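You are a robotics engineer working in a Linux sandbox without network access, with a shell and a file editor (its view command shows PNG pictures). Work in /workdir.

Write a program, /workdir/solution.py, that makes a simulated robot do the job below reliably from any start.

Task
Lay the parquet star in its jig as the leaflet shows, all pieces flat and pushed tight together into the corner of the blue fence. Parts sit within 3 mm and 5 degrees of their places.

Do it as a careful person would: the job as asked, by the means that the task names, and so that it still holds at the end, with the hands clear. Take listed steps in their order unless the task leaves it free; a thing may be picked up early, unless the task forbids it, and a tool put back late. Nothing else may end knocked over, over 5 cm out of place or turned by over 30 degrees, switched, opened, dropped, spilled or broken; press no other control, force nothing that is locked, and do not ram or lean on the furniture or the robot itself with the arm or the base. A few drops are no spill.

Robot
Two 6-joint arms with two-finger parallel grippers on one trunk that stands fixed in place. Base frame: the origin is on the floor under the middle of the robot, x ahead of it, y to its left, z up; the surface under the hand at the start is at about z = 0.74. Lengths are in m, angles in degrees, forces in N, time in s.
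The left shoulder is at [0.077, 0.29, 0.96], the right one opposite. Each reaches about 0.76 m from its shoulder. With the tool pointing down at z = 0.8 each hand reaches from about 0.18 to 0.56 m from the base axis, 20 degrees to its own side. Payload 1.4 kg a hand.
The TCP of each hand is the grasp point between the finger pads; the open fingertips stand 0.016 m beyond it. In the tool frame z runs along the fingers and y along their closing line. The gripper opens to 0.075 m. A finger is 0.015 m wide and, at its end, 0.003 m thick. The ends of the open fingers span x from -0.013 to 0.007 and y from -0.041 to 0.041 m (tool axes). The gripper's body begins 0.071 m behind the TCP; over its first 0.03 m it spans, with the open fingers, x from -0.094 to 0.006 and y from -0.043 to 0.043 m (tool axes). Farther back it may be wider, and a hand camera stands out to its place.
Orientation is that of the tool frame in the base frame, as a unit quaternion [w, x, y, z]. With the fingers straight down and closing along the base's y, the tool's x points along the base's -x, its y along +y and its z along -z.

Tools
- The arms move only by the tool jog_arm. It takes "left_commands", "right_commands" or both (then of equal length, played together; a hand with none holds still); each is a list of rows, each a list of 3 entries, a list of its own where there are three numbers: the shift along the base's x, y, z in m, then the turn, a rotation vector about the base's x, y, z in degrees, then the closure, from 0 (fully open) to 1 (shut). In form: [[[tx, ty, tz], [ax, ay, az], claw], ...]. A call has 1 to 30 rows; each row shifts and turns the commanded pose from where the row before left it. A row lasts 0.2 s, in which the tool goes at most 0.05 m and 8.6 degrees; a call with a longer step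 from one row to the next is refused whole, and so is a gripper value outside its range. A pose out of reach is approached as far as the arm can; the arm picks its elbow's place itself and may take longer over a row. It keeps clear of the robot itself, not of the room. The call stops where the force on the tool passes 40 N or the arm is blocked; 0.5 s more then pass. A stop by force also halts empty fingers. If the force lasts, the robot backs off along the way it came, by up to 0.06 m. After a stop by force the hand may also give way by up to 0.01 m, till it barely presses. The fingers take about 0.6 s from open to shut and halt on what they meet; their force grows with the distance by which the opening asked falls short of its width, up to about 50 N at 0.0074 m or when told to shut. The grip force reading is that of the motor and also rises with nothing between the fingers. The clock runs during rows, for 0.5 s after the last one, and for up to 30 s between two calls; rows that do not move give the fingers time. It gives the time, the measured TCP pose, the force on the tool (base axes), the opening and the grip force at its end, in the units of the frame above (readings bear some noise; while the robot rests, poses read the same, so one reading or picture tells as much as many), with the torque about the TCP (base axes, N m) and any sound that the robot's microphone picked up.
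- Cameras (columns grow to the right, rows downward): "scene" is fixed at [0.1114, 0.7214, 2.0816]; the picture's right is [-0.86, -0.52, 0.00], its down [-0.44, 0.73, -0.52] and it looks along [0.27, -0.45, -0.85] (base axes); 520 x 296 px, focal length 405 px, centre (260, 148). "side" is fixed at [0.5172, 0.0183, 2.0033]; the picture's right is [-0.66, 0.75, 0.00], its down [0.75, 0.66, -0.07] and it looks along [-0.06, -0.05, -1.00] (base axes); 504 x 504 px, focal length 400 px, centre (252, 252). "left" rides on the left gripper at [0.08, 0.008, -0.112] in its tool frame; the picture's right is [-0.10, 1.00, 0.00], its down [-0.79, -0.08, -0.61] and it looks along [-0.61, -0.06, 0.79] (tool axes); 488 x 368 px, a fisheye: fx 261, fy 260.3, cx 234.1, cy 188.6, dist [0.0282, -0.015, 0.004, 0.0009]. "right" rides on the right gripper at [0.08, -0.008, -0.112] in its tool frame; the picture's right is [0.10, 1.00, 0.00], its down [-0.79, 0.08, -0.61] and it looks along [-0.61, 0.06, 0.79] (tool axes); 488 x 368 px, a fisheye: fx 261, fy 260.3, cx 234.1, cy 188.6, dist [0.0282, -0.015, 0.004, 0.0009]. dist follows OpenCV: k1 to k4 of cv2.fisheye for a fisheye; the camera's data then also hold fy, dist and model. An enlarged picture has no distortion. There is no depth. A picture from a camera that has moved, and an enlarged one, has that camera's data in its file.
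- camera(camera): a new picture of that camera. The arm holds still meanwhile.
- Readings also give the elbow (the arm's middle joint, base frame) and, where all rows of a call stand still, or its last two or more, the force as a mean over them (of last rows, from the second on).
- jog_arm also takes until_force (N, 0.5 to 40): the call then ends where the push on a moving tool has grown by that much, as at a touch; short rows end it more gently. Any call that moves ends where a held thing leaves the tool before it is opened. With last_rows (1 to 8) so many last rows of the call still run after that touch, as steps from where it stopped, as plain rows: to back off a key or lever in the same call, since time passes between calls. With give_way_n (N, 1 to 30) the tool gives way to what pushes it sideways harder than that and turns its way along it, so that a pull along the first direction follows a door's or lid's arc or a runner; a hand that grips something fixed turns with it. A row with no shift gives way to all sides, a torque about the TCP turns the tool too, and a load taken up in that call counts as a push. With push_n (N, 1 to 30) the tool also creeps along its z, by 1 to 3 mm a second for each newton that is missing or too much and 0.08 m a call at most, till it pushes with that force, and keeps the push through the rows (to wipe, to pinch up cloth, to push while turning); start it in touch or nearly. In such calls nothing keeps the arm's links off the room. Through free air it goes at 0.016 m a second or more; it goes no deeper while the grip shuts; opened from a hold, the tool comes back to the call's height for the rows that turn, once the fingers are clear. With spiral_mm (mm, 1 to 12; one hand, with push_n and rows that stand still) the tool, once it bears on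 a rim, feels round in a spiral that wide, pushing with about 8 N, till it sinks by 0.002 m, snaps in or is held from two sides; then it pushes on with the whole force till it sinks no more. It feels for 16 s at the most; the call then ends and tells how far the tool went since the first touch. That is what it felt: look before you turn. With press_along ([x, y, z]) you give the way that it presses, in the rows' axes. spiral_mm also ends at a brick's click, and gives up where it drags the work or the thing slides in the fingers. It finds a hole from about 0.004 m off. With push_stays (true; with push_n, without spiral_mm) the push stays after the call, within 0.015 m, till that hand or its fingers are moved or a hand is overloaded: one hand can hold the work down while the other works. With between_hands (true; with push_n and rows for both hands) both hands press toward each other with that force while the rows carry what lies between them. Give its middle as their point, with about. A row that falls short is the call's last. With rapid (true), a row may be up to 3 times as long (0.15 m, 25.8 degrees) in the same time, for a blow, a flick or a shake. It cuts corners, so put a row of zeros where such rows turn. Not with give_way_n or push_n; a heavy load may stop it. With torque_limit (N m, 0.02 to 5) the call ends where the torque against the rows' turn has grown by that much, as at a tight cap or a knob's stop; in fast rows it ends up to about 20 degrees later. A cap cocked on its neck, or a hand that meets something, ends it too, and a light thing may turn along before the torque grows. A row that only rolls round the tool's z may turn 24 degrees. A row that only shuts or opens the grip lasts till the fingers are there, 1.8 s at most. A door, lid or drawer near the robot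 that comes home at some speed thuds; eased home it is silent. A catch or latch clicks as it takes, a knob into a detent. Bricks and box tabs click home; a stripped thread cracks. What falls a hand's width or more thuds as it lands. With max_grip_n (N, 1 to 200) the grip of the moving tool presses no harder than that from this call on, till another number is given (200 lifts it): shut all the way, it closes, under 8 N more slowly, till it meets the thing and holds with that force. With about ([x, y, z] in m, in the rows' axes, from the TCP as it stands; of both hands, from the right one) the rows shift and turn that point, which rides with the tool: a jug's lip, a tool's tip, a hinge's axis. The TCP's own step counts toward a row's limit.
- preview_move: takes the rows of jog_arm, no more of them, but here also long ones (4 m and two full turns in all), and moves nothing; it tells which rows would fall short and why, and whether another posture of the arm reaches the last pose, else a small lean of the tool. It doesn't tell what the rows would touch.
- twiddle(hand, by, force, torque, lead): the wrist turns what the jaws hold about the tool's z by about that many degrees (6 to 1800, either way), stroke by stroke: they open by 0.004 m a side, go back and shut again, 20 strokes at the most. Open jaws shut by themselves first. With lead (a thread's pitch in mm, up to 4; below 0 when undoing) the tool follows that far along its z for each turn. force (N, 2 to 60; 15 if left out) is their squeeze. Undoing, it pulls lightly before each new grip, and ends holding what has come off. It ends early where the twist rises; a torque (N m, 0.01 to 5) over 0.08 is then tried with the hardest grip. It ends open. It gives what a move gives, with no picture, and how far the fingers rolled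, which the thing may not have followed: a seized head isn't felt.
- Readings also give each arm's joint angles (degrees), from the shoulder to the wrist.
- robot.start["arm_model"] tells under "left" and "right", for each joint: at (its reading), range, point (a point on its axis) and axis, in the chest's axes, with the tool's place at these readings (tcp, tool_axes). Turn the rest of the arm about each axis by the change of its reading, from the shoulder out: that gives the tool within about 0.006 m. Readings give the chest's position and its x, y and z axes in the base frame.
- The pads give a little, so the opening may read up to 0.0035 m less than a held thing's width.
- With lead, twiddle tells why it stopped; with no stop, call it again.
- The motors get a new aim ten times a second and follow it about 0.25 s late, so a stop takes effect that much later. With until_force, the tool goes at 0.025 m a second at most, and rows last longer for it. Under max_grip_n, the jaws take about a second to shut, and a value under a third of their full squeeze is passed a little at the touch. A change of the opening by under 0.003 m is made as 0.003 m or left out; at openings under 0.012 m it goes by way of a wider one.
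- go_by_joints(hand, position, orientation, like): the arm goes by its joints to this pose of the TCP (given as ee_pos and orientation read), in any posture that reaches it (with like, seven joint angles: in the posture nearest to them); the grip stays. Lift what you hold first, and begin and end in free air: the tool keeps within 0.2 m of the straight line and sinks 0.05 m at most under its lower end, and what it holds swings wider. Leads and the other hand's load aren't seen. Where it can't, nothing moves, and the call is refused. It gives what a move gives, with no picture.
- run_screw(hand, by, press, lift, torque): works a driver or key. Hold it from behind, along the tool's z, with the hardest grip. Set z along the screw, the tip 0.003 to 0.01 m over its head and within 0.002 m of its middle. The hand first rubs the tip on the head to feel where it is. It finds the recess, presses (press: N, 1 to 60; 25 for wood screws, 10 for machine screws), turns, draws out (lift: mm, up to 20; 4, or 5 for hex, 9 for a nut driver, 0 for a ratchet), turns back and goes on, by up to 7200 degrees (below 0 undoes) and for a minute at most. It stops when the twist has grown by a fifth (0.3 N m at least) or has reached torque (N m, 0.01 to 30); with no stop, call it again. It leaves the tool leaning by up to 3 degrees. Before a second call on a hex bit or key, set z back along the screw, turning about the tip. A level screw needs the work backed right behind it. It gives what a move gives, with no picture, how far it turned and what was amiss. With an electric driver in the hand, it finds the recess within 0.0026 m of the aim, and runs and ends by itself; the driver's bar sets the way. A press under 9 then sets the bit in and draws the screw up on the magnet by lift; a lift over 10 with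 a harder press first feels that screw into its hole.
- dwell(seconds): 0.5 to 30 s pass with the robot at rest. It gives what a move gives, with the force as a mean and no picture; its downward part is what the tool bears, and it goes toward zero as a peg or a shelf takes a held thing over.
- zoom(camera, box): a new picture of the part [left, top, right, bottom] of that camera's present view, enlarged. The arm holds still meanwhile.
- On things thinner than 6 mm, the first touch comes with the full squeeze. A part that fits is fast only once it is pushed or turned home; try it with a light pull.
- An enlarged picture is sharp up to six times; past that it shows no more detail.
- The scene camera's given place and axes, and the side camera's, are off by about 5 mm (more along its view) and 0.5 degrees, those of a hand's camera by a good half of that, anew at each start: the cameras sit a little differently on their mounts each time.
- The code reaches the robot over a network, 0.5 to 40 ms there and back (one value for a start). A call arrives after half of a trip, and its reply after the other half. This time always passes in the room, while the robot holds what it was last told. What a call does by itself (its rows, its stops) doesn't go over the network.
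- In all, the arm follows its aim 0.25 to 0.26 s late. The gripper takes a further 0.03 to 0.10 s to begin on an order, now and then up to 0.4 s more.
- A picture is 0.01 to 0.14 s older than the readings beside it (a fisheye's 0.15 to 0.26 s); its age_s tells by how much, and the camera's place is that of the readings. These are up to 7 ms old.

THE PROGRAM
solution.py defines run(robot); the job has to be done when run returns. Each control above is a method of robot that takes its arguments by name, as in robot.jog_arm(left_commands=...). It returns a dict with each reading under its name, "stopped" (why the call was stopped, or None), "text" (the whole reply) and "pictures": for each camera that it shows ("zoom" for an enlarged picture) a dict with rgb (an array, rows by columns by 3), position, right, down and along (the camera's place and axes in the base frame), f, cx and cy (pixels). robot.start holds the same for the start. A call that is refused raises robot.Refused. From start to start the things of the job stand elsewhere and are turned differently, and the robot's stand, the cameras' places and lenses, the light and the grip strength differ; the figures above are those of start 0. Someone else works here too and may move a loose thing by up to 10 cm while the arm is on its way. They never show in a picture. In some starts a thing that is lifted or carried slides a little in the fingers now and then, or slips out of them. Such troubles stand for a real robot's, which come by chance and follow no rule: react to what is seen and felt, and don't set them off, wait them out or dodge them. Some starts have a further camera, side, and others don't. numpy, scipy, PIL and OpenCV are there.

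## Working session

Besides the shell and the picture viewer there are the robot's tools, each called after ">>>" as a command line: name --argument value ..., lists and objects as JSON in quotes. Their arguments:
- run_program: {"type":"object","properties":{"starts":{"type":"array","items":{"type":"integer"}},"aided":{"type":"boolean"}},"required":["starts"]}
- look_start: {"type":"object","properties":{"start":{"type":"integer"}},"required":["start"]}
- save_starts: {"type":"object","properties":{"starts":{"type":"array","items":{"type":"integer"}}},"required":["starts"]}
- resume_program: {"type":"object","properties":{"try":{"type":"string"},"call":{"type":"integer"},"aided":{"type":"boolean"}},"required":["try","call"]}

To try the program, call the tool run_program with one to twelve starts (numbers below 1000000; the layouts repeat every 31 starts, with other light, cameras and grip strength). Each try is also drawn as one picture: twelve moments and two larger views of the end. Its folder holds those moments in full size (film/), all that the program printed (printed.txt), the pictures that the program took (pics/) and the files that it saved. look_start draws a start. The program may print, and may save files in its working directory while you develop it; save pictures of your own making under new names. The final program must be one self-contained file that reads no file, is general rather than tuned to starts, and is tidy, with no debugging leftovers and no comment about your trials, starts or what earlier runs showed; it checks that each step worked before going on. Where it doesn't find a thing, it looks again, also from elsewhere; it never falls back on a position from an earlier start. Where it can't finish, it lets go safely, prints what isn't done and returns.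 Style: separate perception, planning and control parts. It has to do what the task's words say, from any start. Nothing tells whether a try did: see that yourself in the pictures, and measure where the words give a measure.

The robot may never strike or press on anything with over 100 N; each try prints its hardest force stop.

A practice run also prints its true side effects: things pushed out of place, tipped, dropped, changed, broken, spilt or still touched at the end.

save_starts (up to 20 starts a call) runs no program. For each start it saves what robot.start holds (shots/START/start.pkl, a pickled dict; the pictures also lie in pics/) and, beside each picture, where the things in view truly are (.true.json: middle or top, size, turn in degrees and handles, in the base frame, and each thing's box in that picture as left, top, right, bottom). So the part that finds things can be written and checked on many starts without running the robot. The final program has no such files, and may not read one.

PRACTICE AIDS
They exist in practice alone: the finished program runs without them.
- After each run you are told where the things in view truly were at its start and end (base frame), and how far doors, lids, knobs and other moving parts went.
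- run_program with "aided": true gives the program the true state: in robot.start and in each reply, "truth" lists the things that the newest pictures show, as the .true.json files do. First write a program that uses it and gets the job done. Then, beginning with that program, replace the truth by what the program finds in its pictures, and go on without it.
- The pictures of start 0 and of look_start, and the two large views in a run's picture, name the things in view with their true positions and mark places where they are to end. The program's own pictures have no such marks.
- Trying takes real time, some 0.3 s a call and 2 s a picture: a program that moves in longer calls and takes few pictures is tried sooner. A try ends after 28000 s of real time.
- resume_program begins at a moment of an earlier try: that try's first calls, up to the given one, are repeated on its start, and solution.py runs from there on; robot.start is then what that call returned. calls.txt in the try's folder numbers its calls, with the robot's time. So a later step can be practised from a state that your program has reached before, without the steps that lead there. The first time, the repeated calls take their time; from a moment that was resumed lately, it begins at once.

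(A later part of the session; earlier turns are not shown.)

```bash
cd /workdir; cat solution.py; ls; ls dev; wc -l src/*.py; cat dev/build.py
```

```text
import sys; sys.path[:0]=['/workdir/dev','/workdir/src']
import real
def run(robot): real.go(robot)
dev
peek.py
pics
runs
shots
solution.py
src
start0
util.py
__pycache__
build.py
butter.py
e1.py
e2.py
e3.py
e4.py
e5.py
ed.py
fix2.py
good_v1.py
h1.py
kin.py
lab.py
layouts.pkl
leafmont.py
leafzoom.py
lg.sh
m.py
mock.py
real.py
rig.py
rp.py
rp_old.py
s1.py
s10.py
s11.py
s11_old.py
s12.py
s13.py
s14.py
s15.py
s16.py
s17.py
s18.py
s19.py
s2.py
s20.py
s21.py
s22.py
s23.py
s3.py
s4.py
s5.py
s6.py
s7.py
s8.py
s8_old.py
s9.py
sol_dev.py
sol_far.py
src_v2
src_v3
src_v4
src_v5
sv.py
t1.py
t10.py
t11.py
t12.py
t13.py
t14.py
t15.py
t16.py
t17.py
t18.py
t19.py
t2.py
t20.py
t21.py
t22.py
t23.py
t24.py
t25.py
t26.py
t27.py
t28.py
t29.py
t3.py
t30.py
t31.py
t32.py
t33.py
t4.py
t40.py
t41.py
t42.py
t43.py
t44.py
t45.py
t46.py
t47.py
t48.py
t5.py
t6.py
t7.py
t8.py
t9.py
tidy1.py
tracing.py
trk.py
util.py
view.py
   283 src/a_geometry.py
   152 src/b_robot.py
   274 src/c_vision.py
   706 src/d_world.py
   110 src/e_slide.py
   709 src/f_plan.py
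   205 src/g_control.py
   409 src/h_job.py
  2848 total
import glob,re
parts=[re.sub(r'^from \w+ import \*\n\n','',open(p).read()) for p in sorted(glob.glob('/workdir/src/[a-h]_*.py'))]
open('/workdir/solution.py','w').write('\n\n'.join(parts))
```

>>> run_program --starts '[160,161,162,163,164,165,166,167,168,169,170,171]'

```text
start 160: the program ran to its end; ended at 1792 s after 709 calls; force stops 0; side effects: none; picture: runs/042_start160/film.png
truly, at the start (base frame, m): maple diamond middle [0.416, 0.21, 0.749], turned -92.0 degrees; walnut diamond middle [0.389, -0.393, 0.749], turned 56.0 degrees; maple diamond middle [0.496, 0.174, 0.749], turned -101.0 degrees; walnut diamond middle [0.462, -0.246, 0.749], turned 3.0 degrees; maple diamond middle [0.404, -0.536, 0.749], turned -96.0 degrees; walnut diamond middle [0.384, 0.406, 0.749], turned -61.0 degrees; maple diamond middle [0.485, -0.39, 0.749], turned -101.0 degrees; walnut diamond middle [0.503, 0.333, 0.749], turned -67.0 degrees; oak square middle [0.578, 0.214, 0.749], turned 78.0 degrees; cherry triangle middle [0.467, 0.482, 0.749], turned -86.0 degrees; ash border strip middle [0.658, 0.245, 0.749], turned -89.0 degrees; oak square middle [0.587, -0.264, 0.749], turned -83.0 degrees; cherry triangle middle [0.486, -0.537, 0.749], turned -99.0 degrees; ash border strip middle [0.665, -0.355, 0.749], turned -90.0 degrees; oak square middle [0.397, 0.071, 0.749], turned -93.0 degrees; cherry triangle middle [0.646, 0.451, 0.749], turned 45.0 degrees
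truly, at the end (base frame, m): maple diamond middle [0.525, -0.068, 0.761], turned -158.0 degrees; walnut diamond middle [0.618, -0.068, 0.761], turned 157.0 degrees; maple diamond middle [0.552, -0.002, 0.761], turned -67.0 degrees; walnut diamond middle [0.591, -0.002, 0.761], turned 68.0 degrees; maple diamond middle [0.618, -0.029, 0.761], turned 22.0 degrees; walnut diamond middle [0.525, -0.03, 0.761], turned 157.0 degrees; maple diamond middle [0.591, -0.095, 0.761], turned -68.0 degrees; walnut diamond middle [0.552, -0.096, 0.761], turned -113.0 degrees; oak square middle [0.506, 0.017, 0.761], turned 0.0 degrees; cherry triangle middle [0.571, 0.025, 0.761], turned 180.0 degrees; ash border strip middle [0.678, -0.049, 0.761], turned 90.0 degrees; oak square middle [0.637, 0.017, 0.761], turned -90.0 degrees; cherry triangle middle [0.645, -0.049, 0.761], turned 90.0 degrees; ash border strip middle [0.571, 0.058, 0.761], turned -180.0 degrees; oak square middle [0.505, -0.115, 0.761], turned -90.0 degrees; cherry triangle middle [0.498, -0.049, 0.761], turned -90.0 degrees
DONE {'fetch': 10, 'push': 47, 'carry': 25} cpu 197 max err 1.6

start 161: the program ran to its end; ended at 1784 s after 687 calls; force stops 0; side effects: none; picture: runs/042_start161/film.png
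truly, at the start (base frame, m): maple diamond middle [0.352, 0.208, 0.749], turned -121.0 degrees; walnut diamond middle [0.353, -0.318, 0.749], turned -93.0 degrees; maple diamond middle [0.521, 0.218, 0.749], turned 14.0 degrees; walnut diamond middle [0.339, -0.13, 0.749], turned -63.0 degrees; maple diamond middle [0.355, -0.458, 0.749], turned -89.0 degrees; walnut diamond middle [0.314, 0.458, 0.749], turned 95.0 degrees; maple diamond middle [0.43, -0.359, 0.749], turned -91.0 degrees; walnut diamond middle [0.422, 0.345, 0.749], turned -109.0 degrees; oak square middle [0.324, 0.105, 0.749], turned 175.0 degrees; cherry triangle middle [0.534, 0.382, 0.749], turned -25.0 degrees; ash border strip middle [0.612, 0.301, 0.749], turned -92.0 degrees; oak square middle [0.754, -0.29, 0.749], turned 157.0 degrees; cherry triangle middle [0.549, -0.386, 0.749], turned 90.0 degrees; ash border strip middle [0.625, -0.289, 0.749], turned -89.0 degrees; oak square middle [0.405, 0.491, 0.749], turned -49.0 degrees; cherry triangle middle [0.59, 0.528, 0.749], turned 86.0 degrees
truly, at the end (base frame, m): maple diamond middle [0.475, -0.018, 0.761], turned -157.0 degrees; walnut diamond middle [0.568, -0.018, 0.761], turned -23.0 degrees; maple diamond middle [0.502, 0.048, 0.761], turned -67.0 degrees; walnut diamond middle [0.502, -0.046, 0.761], turned -112.0 degrees; maple diamond middle [0.541, -0.045, 0.761], turned -68.0 degrees; walnut diamond middle [0.475, 0.021, 0.761], turned 157.0 degrees; maple diamond middle [0.568, 0.021, 0.761], turned 22.0 degrees; walnut diamond middle [0.541, 0.048, 0.761], turned 68.0 degrees; oak square middle [0.456, 0.067, 0.761], turned 180.0 degrees; cherry triangle middle [0.522, -0.073, 0.761], turned 0.0 degrees;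 ash border strip middle [0.628, 0.001, 0.761], turned 90.0 degrees; oak square middle [0.455, -0.065, 0.761], turned -89.0 degrees; cherry triangle middle [0.521, 0.075, 0.761], turned -180.0 degrees; ash border strip middle [0.521, 0.108, 0.761], turned 180.0 degrees; oak square middle [0.587, 0.067, 0.761], turned 0.0 degrees; cherry triangle middle [0.447, 0.001, 0.761], turned -91.0 degrees
DONE {'fetch': 11, 'push': 45, 'carry': 22} cpu 204 max err 1.7

start 162: the program ran to its end; ended at 1851 s after 724 calls; force stops 0; side effects: none; picture: runs/042_start162/film.png
truly, at the start (base frame, m): maple diamond middle [0.288, 0.146, 0.749], turned -110.0 degrees; walnut diamond middle [0.252, -0.189, 0.749], turned -85.0 degrees; maple diamond middle [0.296, 0.273, 0.749], turned -175.0 degrees; walnut diamond middle [0.369, -0.241, 0.749], turned -87.0 degrees; maple diamond middle [0.274, -0.369, 0.749], turned -155.0 degrees; walnut diamond middle [0.319, 0.387, 0.749], turned 95.0 degrees; maple diamond middle [0.471, -0.346, 0.749], turned -90.0 degrees; walnut diamond middle [0.384, 0.368, 0.749], turned -91.0 degrees; oak square middle [0.394, 0.201, 0.749], turned -90.0 degrees; cherry triangle middle [0.461, 0.286, 0.749], turned -72.0 degrees; ash border strip middle [0.551, 0.31, 0.749], turned -98.0 degrees; oak square middle [0.465, -0.25, 0.749], turned -93.0 degrees; cherry triangle middle [0.36, -0.491, 0.749], turned -169.0 degrees; ash border strip middle [0.546, -0.435, 0.749], turned -87.0 degrees; oak square middle [0.715, 0.265, 0.749], turned -109.0 degrees; cherry triangle middle [0.503, 0.508, 0.749], turned -22.0 degrees
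truly, at the end (base frame, m): maple diamond middle [0.452, 0.048, 0.761], turned -67.0 degrees; walnut diamond middle [0.452, -0.045, 0.761], turned 67.0 degrees; maple diamond middle [0.425, -0.018, 0.761], turned 22.0 degrees; walnut diamond middle [0.491, 0.048, 0.761], turned 68.0 degrees; maple diamond middle [0.491, -0.045, 0.761], turned 112.0 degrees; walnut diamond middle [0.425, 0.021, 0.761], turned 158.0 degrees; maple diamond middle [0.518, 0.021, 0.761], turned 22.0 degrees; walnut diamond middle [0.518, -0.018, 0.761], turned 157.0 degrees; oak square middle [0.537, 0.067, 0.761], turned 0.0 degrees; cherry triangle middle [0.397, 0.002, 0.761], turned -90.0 degrees; ash border strip middle [0.578, 0.001, 0.761], turned 90.0 degrees; oak square middle [0.406, 0.067, 0.761], turned 0.0 degrees; cherry triangle middle [0.545, 0.001, 0.761], turned 90.0 degrees; ash border strip middle [0.471, 0.108, 0.761], turned -180.0 degrees; oak square middle [0.405, -0.064, 0.761], turned 180.0 degrees; cherry triangle middle [0.472, -0.073, 0.761], turned 0.0 degrees
DONE {'carry': 24, 'push': 43, 'anew': 1, 'fetch': 2} cpu 207 max err 1.5

start 163: the program ran to its end; ended at 1752 s after 684 calls; force stops 0; side effects: none; picture: runs/042_start163/film.png
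truly, at the start (base frame, m): maple diamond middle [0.31, 0.099, 0.749], turned -113.0 degrees; walnut diamond middle [0.275, -0.185, 0.749], turned -55.0 degrees; maple diamond middle [0.39, 0.093, 0.749], turned -94.0 degrees; walnut diamond middle [0.326, -0.339, 0.749], turned -156.0 degrees; maple diamond middle [0.27, -0.461, 0.749], turned -58.0 degrees; walnut diamond middle [0.304, 0.226, 0.749], turned -105.0 degrees; maple diamond middle [0.377, -0.454, 0.749], turned -76.0 degrees; walnut diamond middle [0.39, 0.226, 0.749], turned -90.0 degrees; oak square middle [0.464, 0.156, 0.749], turned 76.0 degrees; cherry triangle middle [0.364, 0.359, 0.749], turned -5.0 degrees; ash border strip middle [0.565, 0.155, 0.749], turned -90.0 degrees; oak square middle [0.666, -0.527, 0.749], turned -178.0 degrees; cherry triangle middle [0.699, -0.381, 0.749], turned 167.0 degrees; ash border strip middle [0.471, -0.448, 0.749], turned -88.0 degrees; oak square middle [0.284, -0.03, 0.749], turned 42.0 degrees; cherry triangle middle [0.503, 0.298, 0.749], turned 71.0 degrees
truly, at the end (base frame, m): maple diamond middle [0.491, -0.195, 0.761], turned 112.0 degrees; walnut diamond middle [0.425, -0.129, 0.761], turned -22.0 degrees; maple diamond middle [0.452, -0.102, 0.761], turned 113.0 degrees; walnut diamond middle [0.518, -0.168, 0.761], turned 157.0 degrees; maple diamond middle [0.424, -0.168, 0.761], turned 22.0 degrees; walnut diamond middle [0.452, -0.195, 0.761], turned -113.0 degrees; maple diamond middle [0.518, -0.129, 0.761], turned 22.0 degrees; walnut diamond middle [0.491, -0.102, 0.761], turned -112.0 degrees; oak square middle [0.405, -0.083, 0.761], turned 0.0 degrees; cherry triangle middle [0.471, -0.222, 0.761], turned 0.0 degrees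; ash border strip middle [0.471, -0.257, 0.761], turned 0.0 degrees; oak square middle [0.405, -0.214, 0.761], turned -90.0 degrees; cherry triangle middle [0.471, -0.075, 0.761], turned -180.0 degrees; ash border strip middle [0.578, -0.149, 0.761], turned 90.0 degrees; oak square middle [0.537, -0.214, 0.761], turned 90.0 degrees; cherry triangle middle [0.397, -0.148, 0.761], turned -90.0 degrees
DONE {'carry': 22, 'push': 45, 'fetch': 4} cpu 182 max err 1.8

start 164: the program ran to its end; ended at 1787 s after 705 calls; force stops 0; side effects: none; picture: runs/042_start164/film.png
truly, at the start (base frame, m): maple diamond middle [0.217, 0.041, 0.749], turned 65.0 degrees; walnut diamond middle [0.23, -0.316, 0.749], turned -93.0 degrees; maple diamond middle [0.429, 0.18, 0.749], turned -120.0 degrees; walnut diamond middle [0.398, -0.38, 0.749], turned -180.0 degrees; maple diamond middle [0.349, -0.474, 0.749], turned 33.0 degrees; walnut diamond middle [0.269, 0.375, 0.749], turned -2.0 degrees; maple diamond middle [0.439, -0.474, 0.749], turned 90.0 degrees; walnut diamond middle [0.348, 0.272, 0.749], turned -90.0 degrees; oak square middle [0.241, -0.062, 0.749], turned 175.0 degrees; cherry triangle middle [0.45, 0.281, 0.749], turned -164.0 degrees; ash border strip middle [0.527, 0.217, 0.749], turned -91.0 degrees; oak square middle [0.344, -0.302, 0.749], turned -100.0 degrees; cherry triangle middle [0.316, -0.61, 0.749], turned 128.0 degrees; ash border strip middle [0.507, -0.418, 0.749], turned -95.0 degrees; oak square middle [0.257, 0.21, 0.749], turned 59.0 degrees; cherry triangle middle [0.44, 0.378, 0.749], turned -47.0 degrees
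truly, at the end (base frame, m): maple diamond middle [0.375, -0.118, 0.761], turned 22.0 degrees; walnut diamond middle [0.402, -0.145, 0.761], turned -113.0 degrees; maple diamond middle [0.441, -0.145, 0.761], turned -68.0 degrees; walnut diamond middle [0.468, -0.118, 0.761], turned 157.0 degrees; maple diamond middle [0.401, -0.052, 0.761], turned -68.0 degrees; walnut diamond middle [0.374, -0.079, 0.761], turned -22.0 degrees; maple diamond middle [0.468, -0.079, 0.761], turned -158.0 degrees; walnut diamond middle [0.44, -0.052, 0.761], turned -113.0 degrees; oak square middle [0.487, -0.164, 0.761], turned -90.0 degrees; cherry triangle middle [0.421, -0.025, 0.761], turned 180.0 degrees; ash border strip middle [0.421, 0.008, 0.761], turned 180.0 degrees; oak square middle [0.487, -0.033, 0.761], turned 180.0 degrees; cherry triangle middle [0.495, -0.099, 0.761], turned 90.0 degrees; ash border strip middle [0.528, -0.099, 0.761], turned 90.0 degrees; oak square middle [0.354, -0.033, 0.761], turned 0.0 degrees; cherry triangle middle [0.421, -0.172, 0.761], turned 0.0 degrees
DONE {'search': 1, 'carry': 21, 'push': 43, 'fetch': 3} cpu 205 max err 1.9

start 165: the program ran to its end; ended at 1592 s after 635 calls; force stops 0; side effects: none; picture: runs/042_start165/film.png
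truly, at the start (base frame, m): maple diamond middle [0.336, 0.18, 0.749], turned -83.0 degrees; walnut diamond middle [0.342, -0.224, 0.749], turned 90.0 degrees; maple diamond middle [0.524, 0.219, 0.749], turned -83.0 degrees; walnut diamond middle [0.417, -0.261, 0.749], turned -93.0 degrees; maple diamond middle [0.336, -0.361, 0.749], turned -84.0 degrees; walnut diamond middle [0.348, 0.321, 0.749], turned 149.0 degrees; maple diamond middle [0.464, -0.553, 0.749], turned -170.0 degrees; walnut diamond middle [0.451, 0.377, 0.749], turned -91.0 degrees; oak square middle [0.792, 0.345, 0.749], turned 91.0 degrees; cherry triangle middle [0.427, 0.214, 0.749], turned 166.0 degrees; ash border strip middle [0.605, 0.297, 0.749], turned -90.0 degrees; oak square middle [0.324, -0.032, 0.749], turned -104.0 degrees; cherry triangle middle [0.356, -0.475, 0.749], turned -85.0 degrees; ash border strip middle [0.617, -0.33, 0.749], turned 96.0 degrees; oak square middle [0.535, 0.321, 0.749], turned -71.0 degrees; cherry triangle middle [0.548, 0.488, 0.749], turned 19.0 degrees
truly, at the end (base frame, m): maple diamond middle [0.502, 0.048, 0.761], turned -67.0 degrees; walnut diamond middle [0.502, -0.045, 0.761], turned 67.0 degrees; maple diamond middle [0.568, 0.021, 0.761], turned -158.0 degrees; walnut diamond middle [0.568, -0.018, 0.761], turned -22.0 degrees; maple diamond middle [0.474, -0.018, 0.761], turned 22.0 degrees; walnut diamond middle [0.474, 0.021, 0.761], turned 158.0 degrees; maple diamond middle [0.541, -0.045, 0.761], turned -68.0 degrees; walnut diamond middle [0.541, 0.048, 0.761], turned -112.0 degrees; oak square middle [0.456, -0.064, 0.761], turned 0.0 degrees; cherry triangle middle [0.595, 0.001, 0.761], turned 90.0 degrees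; ash border strip middle [0.628, 0.001, 0.761], turned 90.0 degrees; oak square middle [0.455, 0.067, 0.761], turned -90.0 degrees; cherry triangle middle [0.521, -0.072, 0.761], turned 0.0 degrees; ash border strip middle [0.521, 0.108, 0.761], turned -180.0 degrees; oak square middle [0.587, 0.067, 0.761], turned -90.0 degrees; cherry triangle middle [0.446, 0.001, 0.761], turned -90.0 degrees
DONE {'fetch': 8, 'push': 41, 'carry': 22} cpu 171 max err 2.1

start 166: the program ran to its end; ended at 2375 s after 966 calls; force stops 0; side effects: none; picture: runs/042_start166/film.png
truly, at the start (base frame, m): maple diamond middle [0.403, 0.166, 0.749], turned -154.0 degrees; walnut diamond middle [0.287, -0.291, 0.749], turned 100.0 degrees; maple diamond middle [0.289, 0.075, 0.749], turned -67.0 degrees; walnut diamond middle [0.29, -0.154, 0.749], turned -98.0 degrees; maple diamond middle [0.29, -0.414, 0.749], turned -95.0 degrees; walnut diamond middle [0.264, 0.353, 0.749], turned -129.0 degrees; maple diamond middle [0.393, -0.353, 0.749], turned -78.0 degrees; walnut diamond middle [0.43, 0.293, 0.749], turned -12.0 degrees; oak square middle [0.478, 0.421, 0.749], turned 139.0 degrees; cherry triangle middle [0.648, 0.343, 0.749], turned 163.0 degrees; ash border strip middle [0.564, 0.244, 0.749], turned -85.0 degrees; oak square middle [0.48, -0.254, 0.749], turned -98.0 degrees; cherry triangle middle [0.562, -0.526, 0.749], turned 171.0 degrees; ash border strip middle [0.564, -0.342, 0.749], turned -89.0 degrees; oak square middle [0.291, 0.193, 0.749], turned -162.0 degrees; cherry triangle middle [0.367, 0.451, 0.749], turned -59.0 degrees
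truly, at the end (base frame, m): maple diamond middle [0.433, -0.078, 0.761], turned 139.0 degrees; walnut diamond middle [0.421, -0.116, 0.761], turned 7.0 degrees; maple diamond middle [0.418, -0.158, 0.761], turned 34.0 degrees; walnut diamond middle [0.517, -0.095, 0.761], turned 159.0 degrees; maple diamond middle [0.49, -0.123, 0.761], turned -66.0 degrees; walnut diamond middle [0.459, -0.166, 0.761], turned 79.0 degrees; maple diamond middle [0.517, -0.056, 0.761], turned 24.0 degrees; walnut diamond middle [0.479, -0.035, 0.761], turned -106.0 degrees; oak square middle [0.383, -0.084, 0.761], turned 29.0 degrees; cherry triangle middle [0.341, 0.177, 0.749], turned 78.0 degrees; ash border strip middle [0.443, 0.05, 0.761], turned 180.0 degrees; oak square middle [0.537, -0.141, 0.761], turned -179.0 degrees; cherry triangle middle [0.443, -0.039, 0.761], turned -149.0 degrees; ash border strip middle [0.578, -0.049, 0.761], turned 90.0 degrees; oak square middle [0.409, -0.209, 0.758], turned -168.0 degrees; cherry triangle middle [0.491, -0.177, 0.761], turned 12.0 degrees
UNFINISHED a oak square is nowhere to be seen {'carry': 23, 'push': 25, 'seek': 8, 'rescue': 1, 'fetch': 1, 'search': 5} cpu 296 max err 164.7

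start 167: the program ran to its end; ended at 1593 s after 644 calls; force stops 0; side effects: none; picture: runs/042_start167/film.png
truly, at the start (base frame, m): maple diamond middle [0.298, 0.291, 0.749], turned -75.0 degrees; walnut diamond middle [0.298, -0.191, 0.749], turned 73.0 degrees; maple diamond middle [0.372, 0.262, 0.749], turned -86.0 degrees; walnut diamond middle [0.384, -0.173, 0.749], turned 88.0 degrees; maple diamond middle [0.319, -0.322, 0.749], turned -46.0 degrees; walnut diamond middle [0.385, 0.417, 0.749], turned -87.0 degrees; maple diamond middle [0.439, -0.319, 0.749], turned -149.0 degrees; walnut diamond middle [0.395, 0.533, 0.749], turned -178.0 degrees; oak square middle [0.472, 0.258, 0.749], turned -91.0 degrees; cherry triangle middle [0.46, 0.398, 0.749], turned 74.0 degrees; ash border strip middle [0.533, 0.348, 0.749], turned -91.0 degrees; oak square middle [0.502, -0.152, 0.749], turned -64.0 degrees; cherry triangle middle [0.403, -0.419, 0.749], turned 160.0 degrees; ash border strip middle [0.565, -0.255, 0.749], turned -90.0 degrees; oak square middle [0.703, 0.358, 0.749], turned 39.0 degrees; cherry triangle middle [0.62, 0.544, 0.749], turned -54.0 degrees
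truly, at the end (base frame, m): maple diamond middle [0.452, 0.098, 0.761], turned -67.0 degrees; walnut diamond middle [0.452, 0.005, 0.761], turned 67.0 degrees; maple diamond middle [0.518, 0.071, 0.761], turned 23.0 degrees; walnut diamond middle [0.425, 0.071, 0.761], turned -22.0 degrees; maple diamond middle [0.423, 0.032, 0.761], turned 22.0 degrees; walnut diamond middle [0.518, 0.032, 0.761], turned 158.0 degrees; maple diamond middle [0.491, 0.005, 0.761], turned 112.0 degrees; walnut diamond middle [0.491, 0.098, 0.761], turned -112.0 degrees; oak square middle [0.537, 0.117, 0.761], turned -90.0 degrees; cherry triangle middle [0.545, 0.051, 0.761], turned 90.0 degrees; ash border strip middle [0.578, 0.05, 0.761], turned 90.0 degrees; oak square middle [0.537, -0.014, 0.761], turned -90.0 degrees; cherry triangle middle [0.471, 0.125, 0.761], turned -180.0 degrees; ash border strip middle [0.471, 0.158, 0.761], turned -180.0 degrees; oak square middle [0.405, -0.015, 0.761], turned -91.0 degrees; cherry triangle middle [0.396, 0.053, 0.761], turned -90.0 degrees
DONE {'carry': 22, 'push': 39, 'fetch': 4} cpu 169 max err 1.4

start 168: the program ran to its end; ended at 1749 s after 693 calls; force stops 0; side effects: none; picture: runs/042_start168/film.png
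truly, at the start (base frame, m): maple diamond middle [0.268, 0.165, 0.749], turned -52.0 degrees; walnut diamond middle [0.294, -0.115, 0.749], turned -119.0 degrees; maple diamond middle [0.359, 0.273, 0.749], turned -91.0 degrees; walnut diamond middle [0.432, -0.146, 0.749], turned 8.0 degrees; maple diamond middle [0.354, -0.245, 0.749], turned 52.0 degrees; walnut diamond middle [0.426, 0.51, 0.749], turned 88.0 degrees; maple diamond middle [0.382, -0.409, 0.749], turned -101.0 degrees; walnut diamond middle [0.311, 0.411, 0.749], turned -96.0 degrees; oak square middle [0.483, 0.245, 0.749], turned -98.0 degrees; cherry triangle middle [0.439, 0.419, 0.749], turned -1.0 degrees; ash border strip middle [0.568, 0.35, 0.749], turned -89.0 degrees; oak square middle [0.717, -0.279, 0.749], turned 117.0 degrees; cherry triangle middle [0.489, -0.348, 0.749], turned 161.0 degrees; ash border strip middle [0.575, -0.278, 0.749], turned -88.0 degrees; oak square middle [0.487, 0.338, 0.749], turned -176.0 degrees; cherry triangle middle [0.545, 0.546, 0.749], turned 92.0 degrees
truly, at the end (base frame, m): maple diamond middle [0.424, 0.032, 0.761], turned -158.0 degrees; walnut diamond middle [0.452, 0.005, 0.761], turned -113.0 degrees; maple diamond middle [0.518, 0.071, 0.761], turned 22.0 degrees; walnut diamond middle [0.518, 0.032, 0.761], turned -22.0 degrees; maple diamond middle [0.491, 0.005, 0.761], turned -68.0 degrees; walnut diamond middle [0.491, 0.098, 0.761], turned -112.0 degrees; maple diamond middle [0.452, 0.098, 0.761], turned -68.0 degrees; walnut diamond middle [0.425, 0.071, 0.761], turned 158.0 degrees; oak square middle [0.406, 0.117, 0.761], turned 180.0 degrees; cherry triangle middle [0.471, -0.022, 0.761], turned 0.0 degrees; ash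 border strip middle [0.578, 0.051, 0.761], turned 90.0 degrees; oak square middle [0.406, -0.014, 0.761], turned 180.0 degrees; cherry triangle middle [0.471, 0.125, 0.761], turned -180.0 degrees; ash border strip middle [0.471, 0.158, 0.761], turned 180.0 degrees; oak square middle [0.537, 0.117, 0.761], turned 180.0 degrees; cherry triangle middle [0.397, 0.052, 0.761], turned -90.0 degrees
DONE {'carry': 22, 'push': 39, 'seek': 4, 'rescue': 1, 'rake': 2, 'fetch': 5} cpu 195 max err 1.2

start 169: the program ran to its end; ended at 1733 s after 696 calls; force stops 0; side effects: none; picture: runs/042_start169/film.png
truly, at the start (base frame, m): maple diamond middle [0.236, 0.284, 0.749], turned 38.0 degrees; walnut diamond middle [0.247, -0.21, 0.749], turned 76.0 degrees; maple diamond middle [0.333, 0.295, 0.749], turned -80.0 degrees; walnut diamond middle [0.347, -0.172, 0.749], turned 85.0 degrees; maple diamond middle [0.307, -0.456, 0.749], turned 153.0 degrees; walnut diamond middle [0.255, 0.491, 0.749], turned -110.0 degrees; maple diamond middle [0.341, -0.321, 0.749], turned -95.0 degrees; walnut diamond middle [0.34, 0.417, 0.749], turned -87.0 degrees; oak square middle [0.425, 0.296, 0.749], turned -150.0 degrees; cherry triangle middle [0.429, 0.397, 0.749], turned 23.0 degrees; ash border strip middle [0.515, 0.349, 0.749], turned -92.0 degrees; oak square middle [0.433, -0.173, 0.749], turned -97.0 degrees; cherry triangle middle [0.519, -0.485, 0.749], turned 92.0 degrees; ash border strip middle [0.513, -0.302, 0.749], turned -92.0 degrees; oak square middle [0.622, 0.545, 0.749], turned 88.0 degrees; cherry triangle middle [0.385, 0.568, 0.749], turned 135.0 degrees
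truly, at the end (base frame, m): maple diamond middle [0.375, 0.032, 0.761], turned 23.0 degrees; walnut diamond middle [0.402, 0.005, 0.761], turned 68.0 degrees; maple diamond middle [0.401, 0.098, 0.761], turned -67.0 degrees; walnut diamond middle [0.441, 0.098, 0.761], turned 68.0 degrees; maple diamond middle [0.441, 0.005, 0.761], turned -67.0 degrees; walnut diamond middle [0.374, 0.071, 0.761], turned 158.0 degrees; maple diamond middle [0.468, 0.071, 0.761], turned 22.0 degrees; walnut diamond middle [0.468, 0.032, 0.761], turned 157.0 degrees; oak square middle [0.487, 0.117, 0.761], turned 180.0 degrees; cherry triangle middle [0.422, -0.022, 0.761], turned 0.0 degrees; ash border strip middle [0.528, 0.051, 0.761], turned 90.0 degrees; oak square middle [0.487, -0.014, 0.761], turned 180.0 degrees; cherry triangle middle [0.421, 0.125, 0.761], turned -180.0 degrees; ash border strip middle [0.421, 0.158, 0.761], turned 180.0 degrees; oak square middle [0.356, -0.015, 0.761], turned 0.0 degrees; cherry triangle middle [0.495, 0.051, 0.761], turned 90.0 degrees
DONE {'carry': 22, 'push': 44, 'fetch': 2} cpu 200 max err 1.9

start 170: the program ran to its end; ended at 1735 s after 682 calls; force stops 0; side effects: none; picture: runs/042_start170/film.png
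truly, at the start (base frame, m): maple diamond middle [0.402, 0.21, 0.749], turned -7.0 degrees; walnut diamond middle [0.351, -0.226, 0.749], turned -86.0 degrees; maple diamond middle [0.325, 0.07, 0.749], turned 106.0 degrees; walnut diamond middle [0.417, -0.23, 0.749], turned -97.0 degrees; maple diamond middle [0.373, -0.435, 0.749], turned -99.0 degrees; walnut diamond middle [0.34, 0.344, 0.749], turned -130.0 degrees; maple diamond middle [0.448, -0.363, 0.749], turned -84.0 degrees; walnut diamond middle [0.433, 0.353, 0.749], turned -95.0 degrees; oak square middle [0.523, 0.211, 0.749], turned -95.0 degrees; cherry triangle middle [0.674, 0.502, 0.749], turned -13.0 degrees; ash border strip middle [0.588, 0.302, 0.749], turned -92.0 degrees; oak square middle [0.519, -0.208, 0.749], turned 4.0 degrees; cherry triangle middle [0.537, -0.376, 0.749], turned 166.0 degrees; ash border strip middle [0.621, -0.354, 0.749], turned 91.0 degrees; oak square middle [0.517, 0.323, 0.749], turned -91.0 degrees; cherry triangle middle [0.395, 0.463, 0.749], turned -148.0 degrees
truly, at the end (base frame, m): maple diamond middle [0.502, 0.048, 0.761], turned -68.0 degrees; walnut diamond middle [0.568, -0.018, 0.761], turned -23.0 degrees; maple diamond middle [0.474, -0.018, 0.761], turned 21.0 degrees; walnut diamond middle [0.541, 0.048, 0.761], turned -112.0 degrees; maple diamond middle [0.541, -0.045, 0.761], turned -68.0 degrees; walnut diamond middle [0.502, -0.045, 0.761], turned 67.0 degrees; maple diamond middle [0.568, 0.021, 0.761], turned 22.0 degrees; walnut diamond middle [0.475, 0.021, 0.761], turned -22.0 degrees; oak square middle [0.587, 0.067, 0.761], turned -90.0 degrees; cherry triangle middle [0.521, -0.073, 0.761], turned -1.0 degrees; ash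 border strip middle [0.628, 0.001, 0.761], turned 90.0 degrees; oak square middle [0.587, -0.065, 0.761], turned 0.0 degrees; cherry triangle middle [0.446, 0.003, 0.761], turned -90.0 degrees; ash border strip middle [0.521, 0.108, 0.761], turned 180.0 degrees; oak square middle [0.456, 0.067, 0.761], turned 180.0 degrees; cherry triangle middle [0.521, 0.075, 0.761], turned -180.0 degrees
DONE {'fetch': 4, 'push': 45, 'carry': 23} cpu 218 max err 1.8

start 171: the program ran to its end; ended at 1621 s after 650 calls; force stops 0; side effects: none; picture: runs/042_start171/film.png
truly, at the start (base frame, m): maple diamond middle [0.288, 0.273, 0.749], turned 29.0 degrees; walnut diamond middle [0.324, -0.171, 0.749], turned 88.0 degrees; maple diamond middle [0.394, 0.269, 0.749], turned -71.0 degrees; walnut diamond middle [0.399, -0.205, 0.749], turned -85.0 degrees; maple diamond middle [0.389, -0.464, 0.749], turned -107.0 degrees; walnut diamond middle [0.598, 0.567, 0.749], turned 57.0 degrees; maple diamond middle [0.48, -0.444, 0.749], turned 104.0 degrees; walnut diamond middle [0.362, 0.39, 0.749], turned -115.0 degrees; oak square middle [0.484, 0.269, 0.749], turned -104.0 degrees; cherry triangle middle [0.474, 0.464, 0.749], turned 63.0 degrees; ash border strip middle [0.57, 0.376, 0.749], turned -87.0 degrees; oak square middle [0.476, -0.168, 0.749], turned -167.0 degrees; cherry triangle middle [0.753, -0.223, 0.749], turned -61.0 degrees; ash border strip middle [0.565, -0.255, 0.749], turned -90.0 degrees; oak square middle [0.485, 0.354, 0.749], turned -110.0 degrees; cherry triangle middle [0.385, 0.573, 0.749], turned -22.0 degrees
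truly, at the end (base frame, m): maple diamond middle [0.424, 0.032, 0.761], turned -158.0 degrees; walnut diamond middle [0.423, 0.071, 0.761], turned 158.0 degrees; maple diamond middle [0.518, 0.071, 0.761], turned 22.0 degrees; walnut diamond middle [0.518, 0.032, 0.761], turned -22.0 degrees; maple diamond middle [0.452, 0.098, 0.761], turned -67.0 degrees; walnut diamond middle [0.452, 0.005, 0.761], turned 67.0 degrees; maple diamond middle [0.491, 0.005, 0.761], turned 112.0 degrees; walnut diamond middle [0.491, 0.098, 0.761], turned 68.0 degrees; oak square middle [0.537, 0.117, 0.761], turned -90.0 degrees; cherry triangle middle [0.471, -0.022, 0.761], turned 0.0 degrees; ash border strip middle [0.578, 0.051, 0.761], turned 90.0 degrees; oak square middle [0.537, -0.014, 0.761], turned -180.0 degrees; cherry triangle middle [0.396, 0.051, 0.761], turned -90.0 degrees; ash border strip middle [0.471, 0.158, 0.761], turned 180.0 degrees; oak square middle [0.405, -0.014, 0.761], turned 180.0 degrees; cherry triangle middle [0.545, 0.051, 0.761], turned 90.0 degrees
DONE {'carry': 22, 'push': 39, 'fetch': 6} cpu 185 max err 2.2
```

View /workdir/runs/042_start166/film.png

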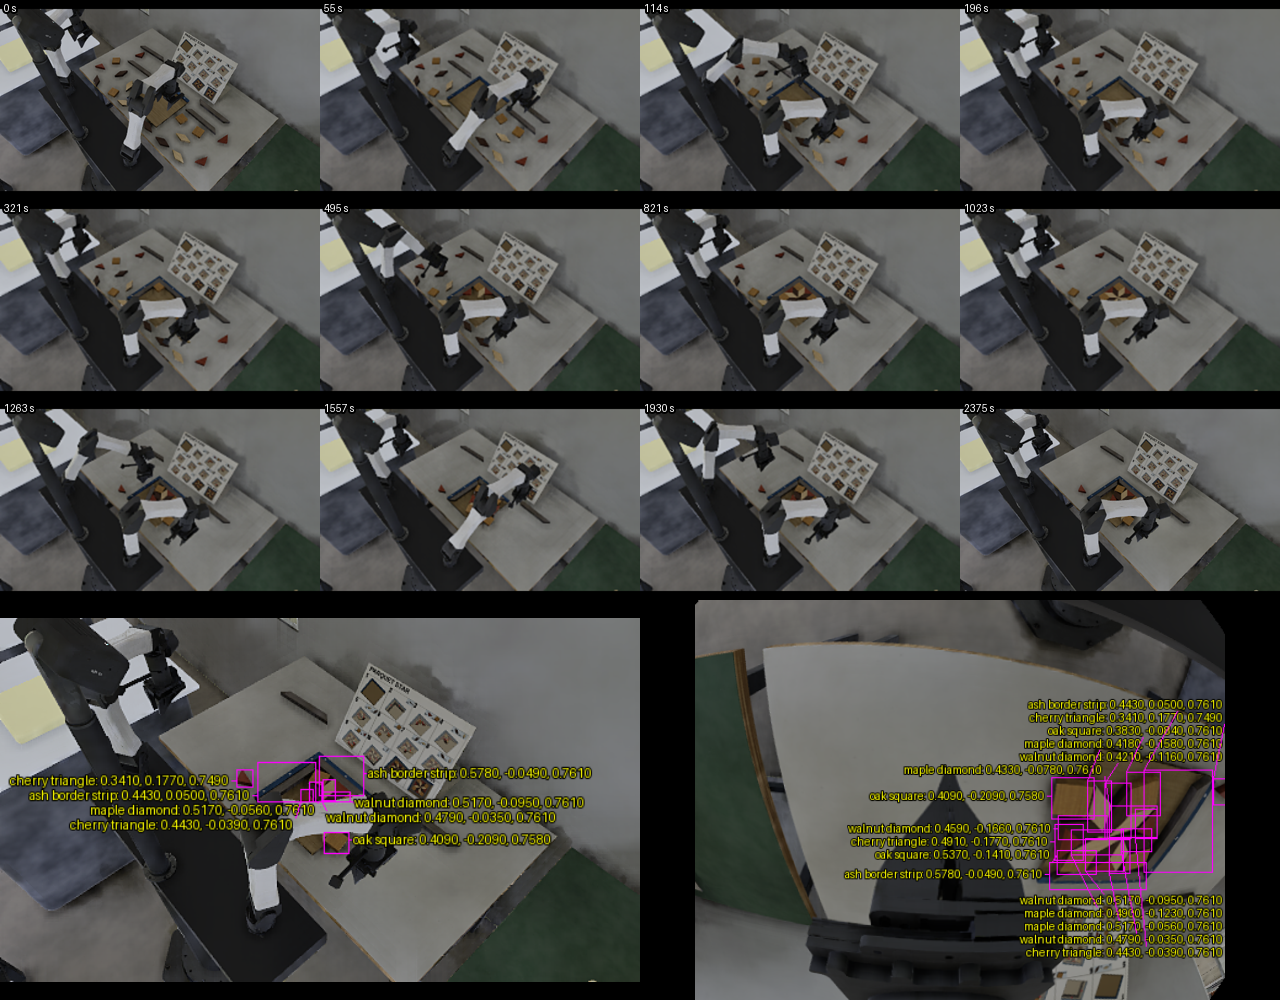

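```bash
cd /workdir; cp -r src dev/src_v6; wc -l runs/042_start166/log.txt; grep -nE 'BUTTER|RAKE|RESCUE|NOTFLAT|STOPPED|ANEW|SEEK|SEARCH|lower False|picked False|UNFIN|REVIEW' runs/042_start166/log.txt | head -50
```

```text
648 runs/042_start166/log.txt
355: 897     lower False [  8.93 -12.28  14.59] F [-4.8  6.  21.2]
357: 903     lower False [  9.1  -12.6   14.84] F [-6.4  7.4 20.2]
372: 954 SEEK r1 (481,38,177)
379: 995 RESCUE right r1 (416,-38,779 h26 t12 r0) open 49 -> (309,-259,749 h-38 t12 r-0)  cost 0.3
385: 999 SEEK r1 (417,-37,-154)
397:1037 SEEK s5 (414,0,-92)
432:1145 SEARCH, have 19
463:1271 SEEK s5 (414,1,-92)
475:1311 SEARCH, have 19
506:1390 SEEK s5 (414,1,-92)
518:1409 SEARCH, have 19
549:1473 SEEK s5 (414,1,-92)
561:1494 SEARCH, have 19
592:1562 SEEK s5 (414,1,-92)
604:1582 SEARCH, have 19
635:1659 SEEK s5 (413,0,-92)
647:1678 UNFINISHED a oak square is nowhere to be seen {'carry': 23, 'push': 25, 'seek': 8, 'rescue': 1, 'fetch': 1, 'search': 5} cpu 296
```

```bash
cd /workdir; sed -n 325,432p runs/042_start166/log.txt | cut -c1-260
```

```text
 813     lower True [ 0.19  0.55 -0.94] F [-4.2 -1.8  1. ]
 814     shut 37.1
 814     picked True 37.1
 822       pic 103 l tip [2.33 0.62 2.18] seen 8 0.90  held 0.94 [-0.17  0.2   2.03] -0.6
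 823     lower True [1.59 1.48 0.89] F [-0.7 -0.3  1.6]
 827       pic 104 l tip [ 0.1  -0.48 -0.48] seen 7 0.88  
 830       stray t8 1 (357,-73,z21 n1.00) 1.76 flat
 830    carried True off [1.99 2.21] -0.2
 838       pic 105 r tip [-0.45 -0.74  0.59] seen 16 0.90  
 838 CARRY right t8 (357,-73,53) (352,-70,758 h53 t12 r0) open 57 -> (-121,-225,0) final cost 2.1
 840     lower True [ 2.24 -1.49 -1.68] F [0.6 0.7 0.6]
 841     shut 37.1
 841     picked True 37.1
 844       pic 106 r tip [-0.23  0.95  0.28] seen 16 0.90  held 0.89 [-2.16  0.13  3.  ] -1.2
 846     lower True [ 1.67 -0.43 -1.15] F [-0.6 -0.5  3.5]
 852       pic 107 r tip [ 0.23  0.97 -0.1 ] seen 19 0.91 J0.75 
 852    carried True off [-0.08 -0.11] -0.3
 862 PUSH right t8 (471,-173,-3) (447,-199,759 h86 t17 r0) open 44 by [ 7. 49.] gain 21.8 expect (473,-149,-3)
 865     lower True [ 2.68 -1.76 -1.54] F [ 0.  -0.3  1.1]
 867     stroke lag [ -0.2  -18.71  -0.37] F [-4.5 -7.8  5.7]
 872       pic 108 r tip [ 1.32 -0.87 -0.31] seen 13 0.93  
 873    pushed (473,-149,-3) miss [-0.28  0.02] -0.0 | 
 873 ===== T4
 879       pic 109 l tip [ 3.61  0.65 11.75] seen 2 0.92  
 883       pic 110 l tip [-2.74 -1.48 -8.41] seen 2 0.85  t0 moved 8 r2 moved 14
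 883 CARRY left t0 (683,320,160) (683,313,748 h-20 t35 r0) open 57 -> (-244,-93,122) STAGE cost 7.8
 885     lower True [-0.34  1.12  1.35] F [-4.1 -0.3  1.6]
 886     shut 37.1
 886     picked True 37.1
 895       pic 111 l tip [-0.95  0.64 -1.82] seen 3 0.64  s11 moved 18 r12 moved 6 m15 moved 20 held 0.94 [-1.17  0.08 -4.01] -0.3
 897     lower False [  8.93 -12.28  14.59] F [-4.8  6.  21.2]
 901       pic 112 l tip [-0.    0.   -0.01] seen 3 0.72  s11 moved 6 held 0.96 [ 0.53 -0.   -0.7 ] 0.3
 903     lower False [  9.1  -12.6   14.84] F [-6.4  7.4 20.2]
 909     lower True [1.18 0.67 0.15] F [-10.8  -1.2   1.7]
 912       pic 113 l tip [0.77 0.5  0.28] seen 2 0.88  r2 moved 5
 912    carried False off [311.24 370.96] 40.8
 913 CARRY left t0 (684,321,160) (686,313,749 h-20 t45 r0) open 57 -> (-243,102,78) STAGE cost 8.4
 914     lower True [1.06 1.29 1.71] F [-1.6 -0.4  1.7]
 915     shut 37.1
 915     picked True 37.1
 920       pic 114 l tip [-0.8  -0.16  0.05] seen 1 0.60  m18 moved 8 held 0.92 [ 0.43  0.22 -2.93] -0.9
 923     lower True [ 0.6  -0.96  0.89] F [ 0.  -0.3  1.6]
 930       pic 115 l tip [ 1.81  0.07 -0.08] seen 5 0.85 J0.88 LOST r1 0.81 s11 moved 5
 930    carried True off [-0.73  0.43] 0.3
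 939       pic 116 l tip [-1.59 -0.23 -0.11] seen 6 0.86  LOST r1 0.81 LOST t14 0.93 m15 moved 5 t17 moved 22
 947       pic 117 l tip [-0.6  -1.92 -0.8 ] seen 6 0.80 J0.75 LOST s5 0.97
 954       pic 118 l tip [ 0.25 -0.83  0.44] seen 7 0.88 J0.77 LOST m3 0.93 LOST w4 0.94 m18 moved 21
 954 SEEK r1 (481,38,177)
 962       pic 119 l tip [ 1.12  2.21 -0.73] seen 7 0.86 J0.82 s10 moved 22
 967       stray r1 1 (414,-13,z48 n0.65) 1.58 
 967 SEE_TO r1
 981       pic 120 r tip [-0.34 -0.87 -0.44] seen 5 0.82 J0.86 FOUND r1(428,-27,-154) LOST w19 0.93
 985       pic 121 r tip [-1.24  1.4  -1.07] seen 7 0.80 J0.77 LOST m6 0.96 FOUND t14(447,-53,-153) LOST w16 0.87
 992       stray r1 2 (417,-37,z44 n0.97) 1.42 
 995 RESCUE right r1 (416,-38,779 h26 t12 r0) open 49 -> (309,-259,749 h-38 t12 r-0)  cost 0.3
 997     lower True [ 2.19 -0.92 -1.31] F [ 0.2 -0.4  1.9]
 998     shut 0.0
 999    rescued (417,-37,z44 n0.97)
 999    seen to True
 999    sought False (417,-37,-154)
 999 SEEK r1 (417,-37,-154)
1003       pic 122 r tip [ 1.31 -1.07  0.89] seen 8 0.83 J0.84 FOUND r1(428,-27,-154)
1003    sought True (428,-27,-154)
1006       pic 123 r tip [-1.38  1.33  0.31] seen 6 0.85 J0.87 LOST m3 0.93
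1010       pic 124 r tip [ 0.17  0.38 -0.71] seen 12 0.83 J0.75 FOUND w4(485,-56,71) LOST t8 0.90 LOST w9 0.97 FOUND w16(520,-116,156)
1014       pic 125 r tip [ 0.47 -0.56 -0.69] seen 18 0.86 J0.65 r2 moved 6 FOUND m3(420,-173,32) FOUND m6(438,-96,137) s7 moved 40 FOUND t8(491,-200,9) FOUND w9(459,-184,76) FOUND w19(425,-133,4)
1016       stray m3 1 (411,-159,z48 n0.75) 1.26 
1021       pic 126 r tip [ 0.99  0.14 -0.23] seen 17 0.92 J0.79 
1024       stray m3 2 (420,-174,z21 n1.00) 1.10 flat
1029       pic 127 r tip [-0.55 -1.46  0.31] seen 14 0.86 J0.73 LOST s5 0.97
1033       pic 128 r tip [ 0.09 -1.45 -0.25] seen 8 0.79 J0.85 
1037       pic 129 r tip [-1.02  1.45 -0.21] seen 10 0.85 J0.85 
1037 SEEK s5 (414,0,-92)
1039       pic 130 r tip [-0.18  0.28  0.35] seen 10 0.84 J0.83 
1042       stray s5 1 (521,-40,z64 n0.04) 0.69 
1046       pic 131 r tip [ 0.92 -0.72 -0.49] seen 6 0.83 J0.71 
1049       stray s5 2 (532,-28,z41 n1.00) 0.55 
1056       pic 132 l tip [-0.04 -0.5   0.52] seen 18 0.86 J0.80 
1060       stray s5 3 (533,-28,z40 n1.00) 0.44 
1065       pic 133 l tip [ 0.48 -0.23 -0.12] seen 17 0.88 J0.75 
1073       stray s5 4 (535,-26,z41 n1.00) 0.36 
1080       pic 134 r tip [0.9  0.47 0.36] seen 19 0.88 J0.83 t14 moved 4
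1085       stray s5 5 (386,-100,z39 n1.00) 0.37 
1085    sought False (414,0,-92)
1085 fetch ['r1', 'r1', 'r1', 'r1', 'r1']
1098 PUSH right r1 (428,-28,-154) (327,-93,758 h25 t-1 r0) open 0 by [-0. 60.] gain 7.3 expect (437,1,-168)
1101     lower True [ 2.67 -0.68 -1.12] F [-0.1 -0.4  1.6]
1102     stroke lag [ 1.09 -2.64 -0.88] F [-0.6 -3.6  4.2]
1106       pic 135 r tip [-1.33  0.64  0.56] seen 9 0.86 J0.84 r1 moved 6 t14 moved 4
1107    pushed (435,5,-167) miss [-2.46  4.37] 1.6 | S1(-8.0,-18.5,21.2) T1(-0.4,-26.0,1.1) T2(-19.3,-64.3,30.8) D1(-0.7,-26.4,1.1) D2(-10.9,-32.5,5.9) D4(-33.4,-154.6,-78.1) D3(-0.2,-26.3,1.1) S2(0.2,-26.2,0.5) D6(-3.4,-85.9,28.8) D5(0.0,-27.0,0.5) D8(8.7,-8.
1118       pic 136 l tip [-0.2   1.03  0.13] seen 15 0.86 J0.85 
1119 CARRY left r1 (435,6,-167) (434,5,758 h13 t12 r0) open 46 -> (-146,137,130) STAGE cost 4.8
1121     lower True [-0.16  0.08  1.26] F [-3.1  1.9  0.8]
1121     shut 26.7
1121     picked True 26.7
1124       pic 137 l tip [-0.47 -2.03  1.31] seen 2 0.95  held 0.88 [-0.54 -0.23  0.18] -1.5
1126     lower True [ 1.15 -0.98  1.48] F [-2.9  2.1  2.1]
1130       pic 138 l tip [-0.24 -0.73 -0.82] seen 4 0.80 J0.76 
1130    carried True off [ 0.69 -0.28] 0.7
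1131 CARRY left r1 (465,190,127) (465,190,746 h-53 t12 r0) open 46 -> (-151,-23,-180) final cost 3.4
1133     lower True [ 1.67  0.02 -0.22] F [-3.5  0.9  1.1]
1134     shut 27.0
1134     picked True 27.0
1138       pic 139 l tip [1.91 1.81 0.04] seen 15 0.90  held 0.94 [-0.07  0.11  0.01] -0.0
1139     lower True [1.46 1.08 0.45] F [-3.6  3.8  1. ]
1145       pic 140 l tip [ 0.13  0.53 -0.37] seen 11 0.87 J0.70 
1145    carried True off [2.56 0.83] -0.1
1145 SEARCH, have 19
```

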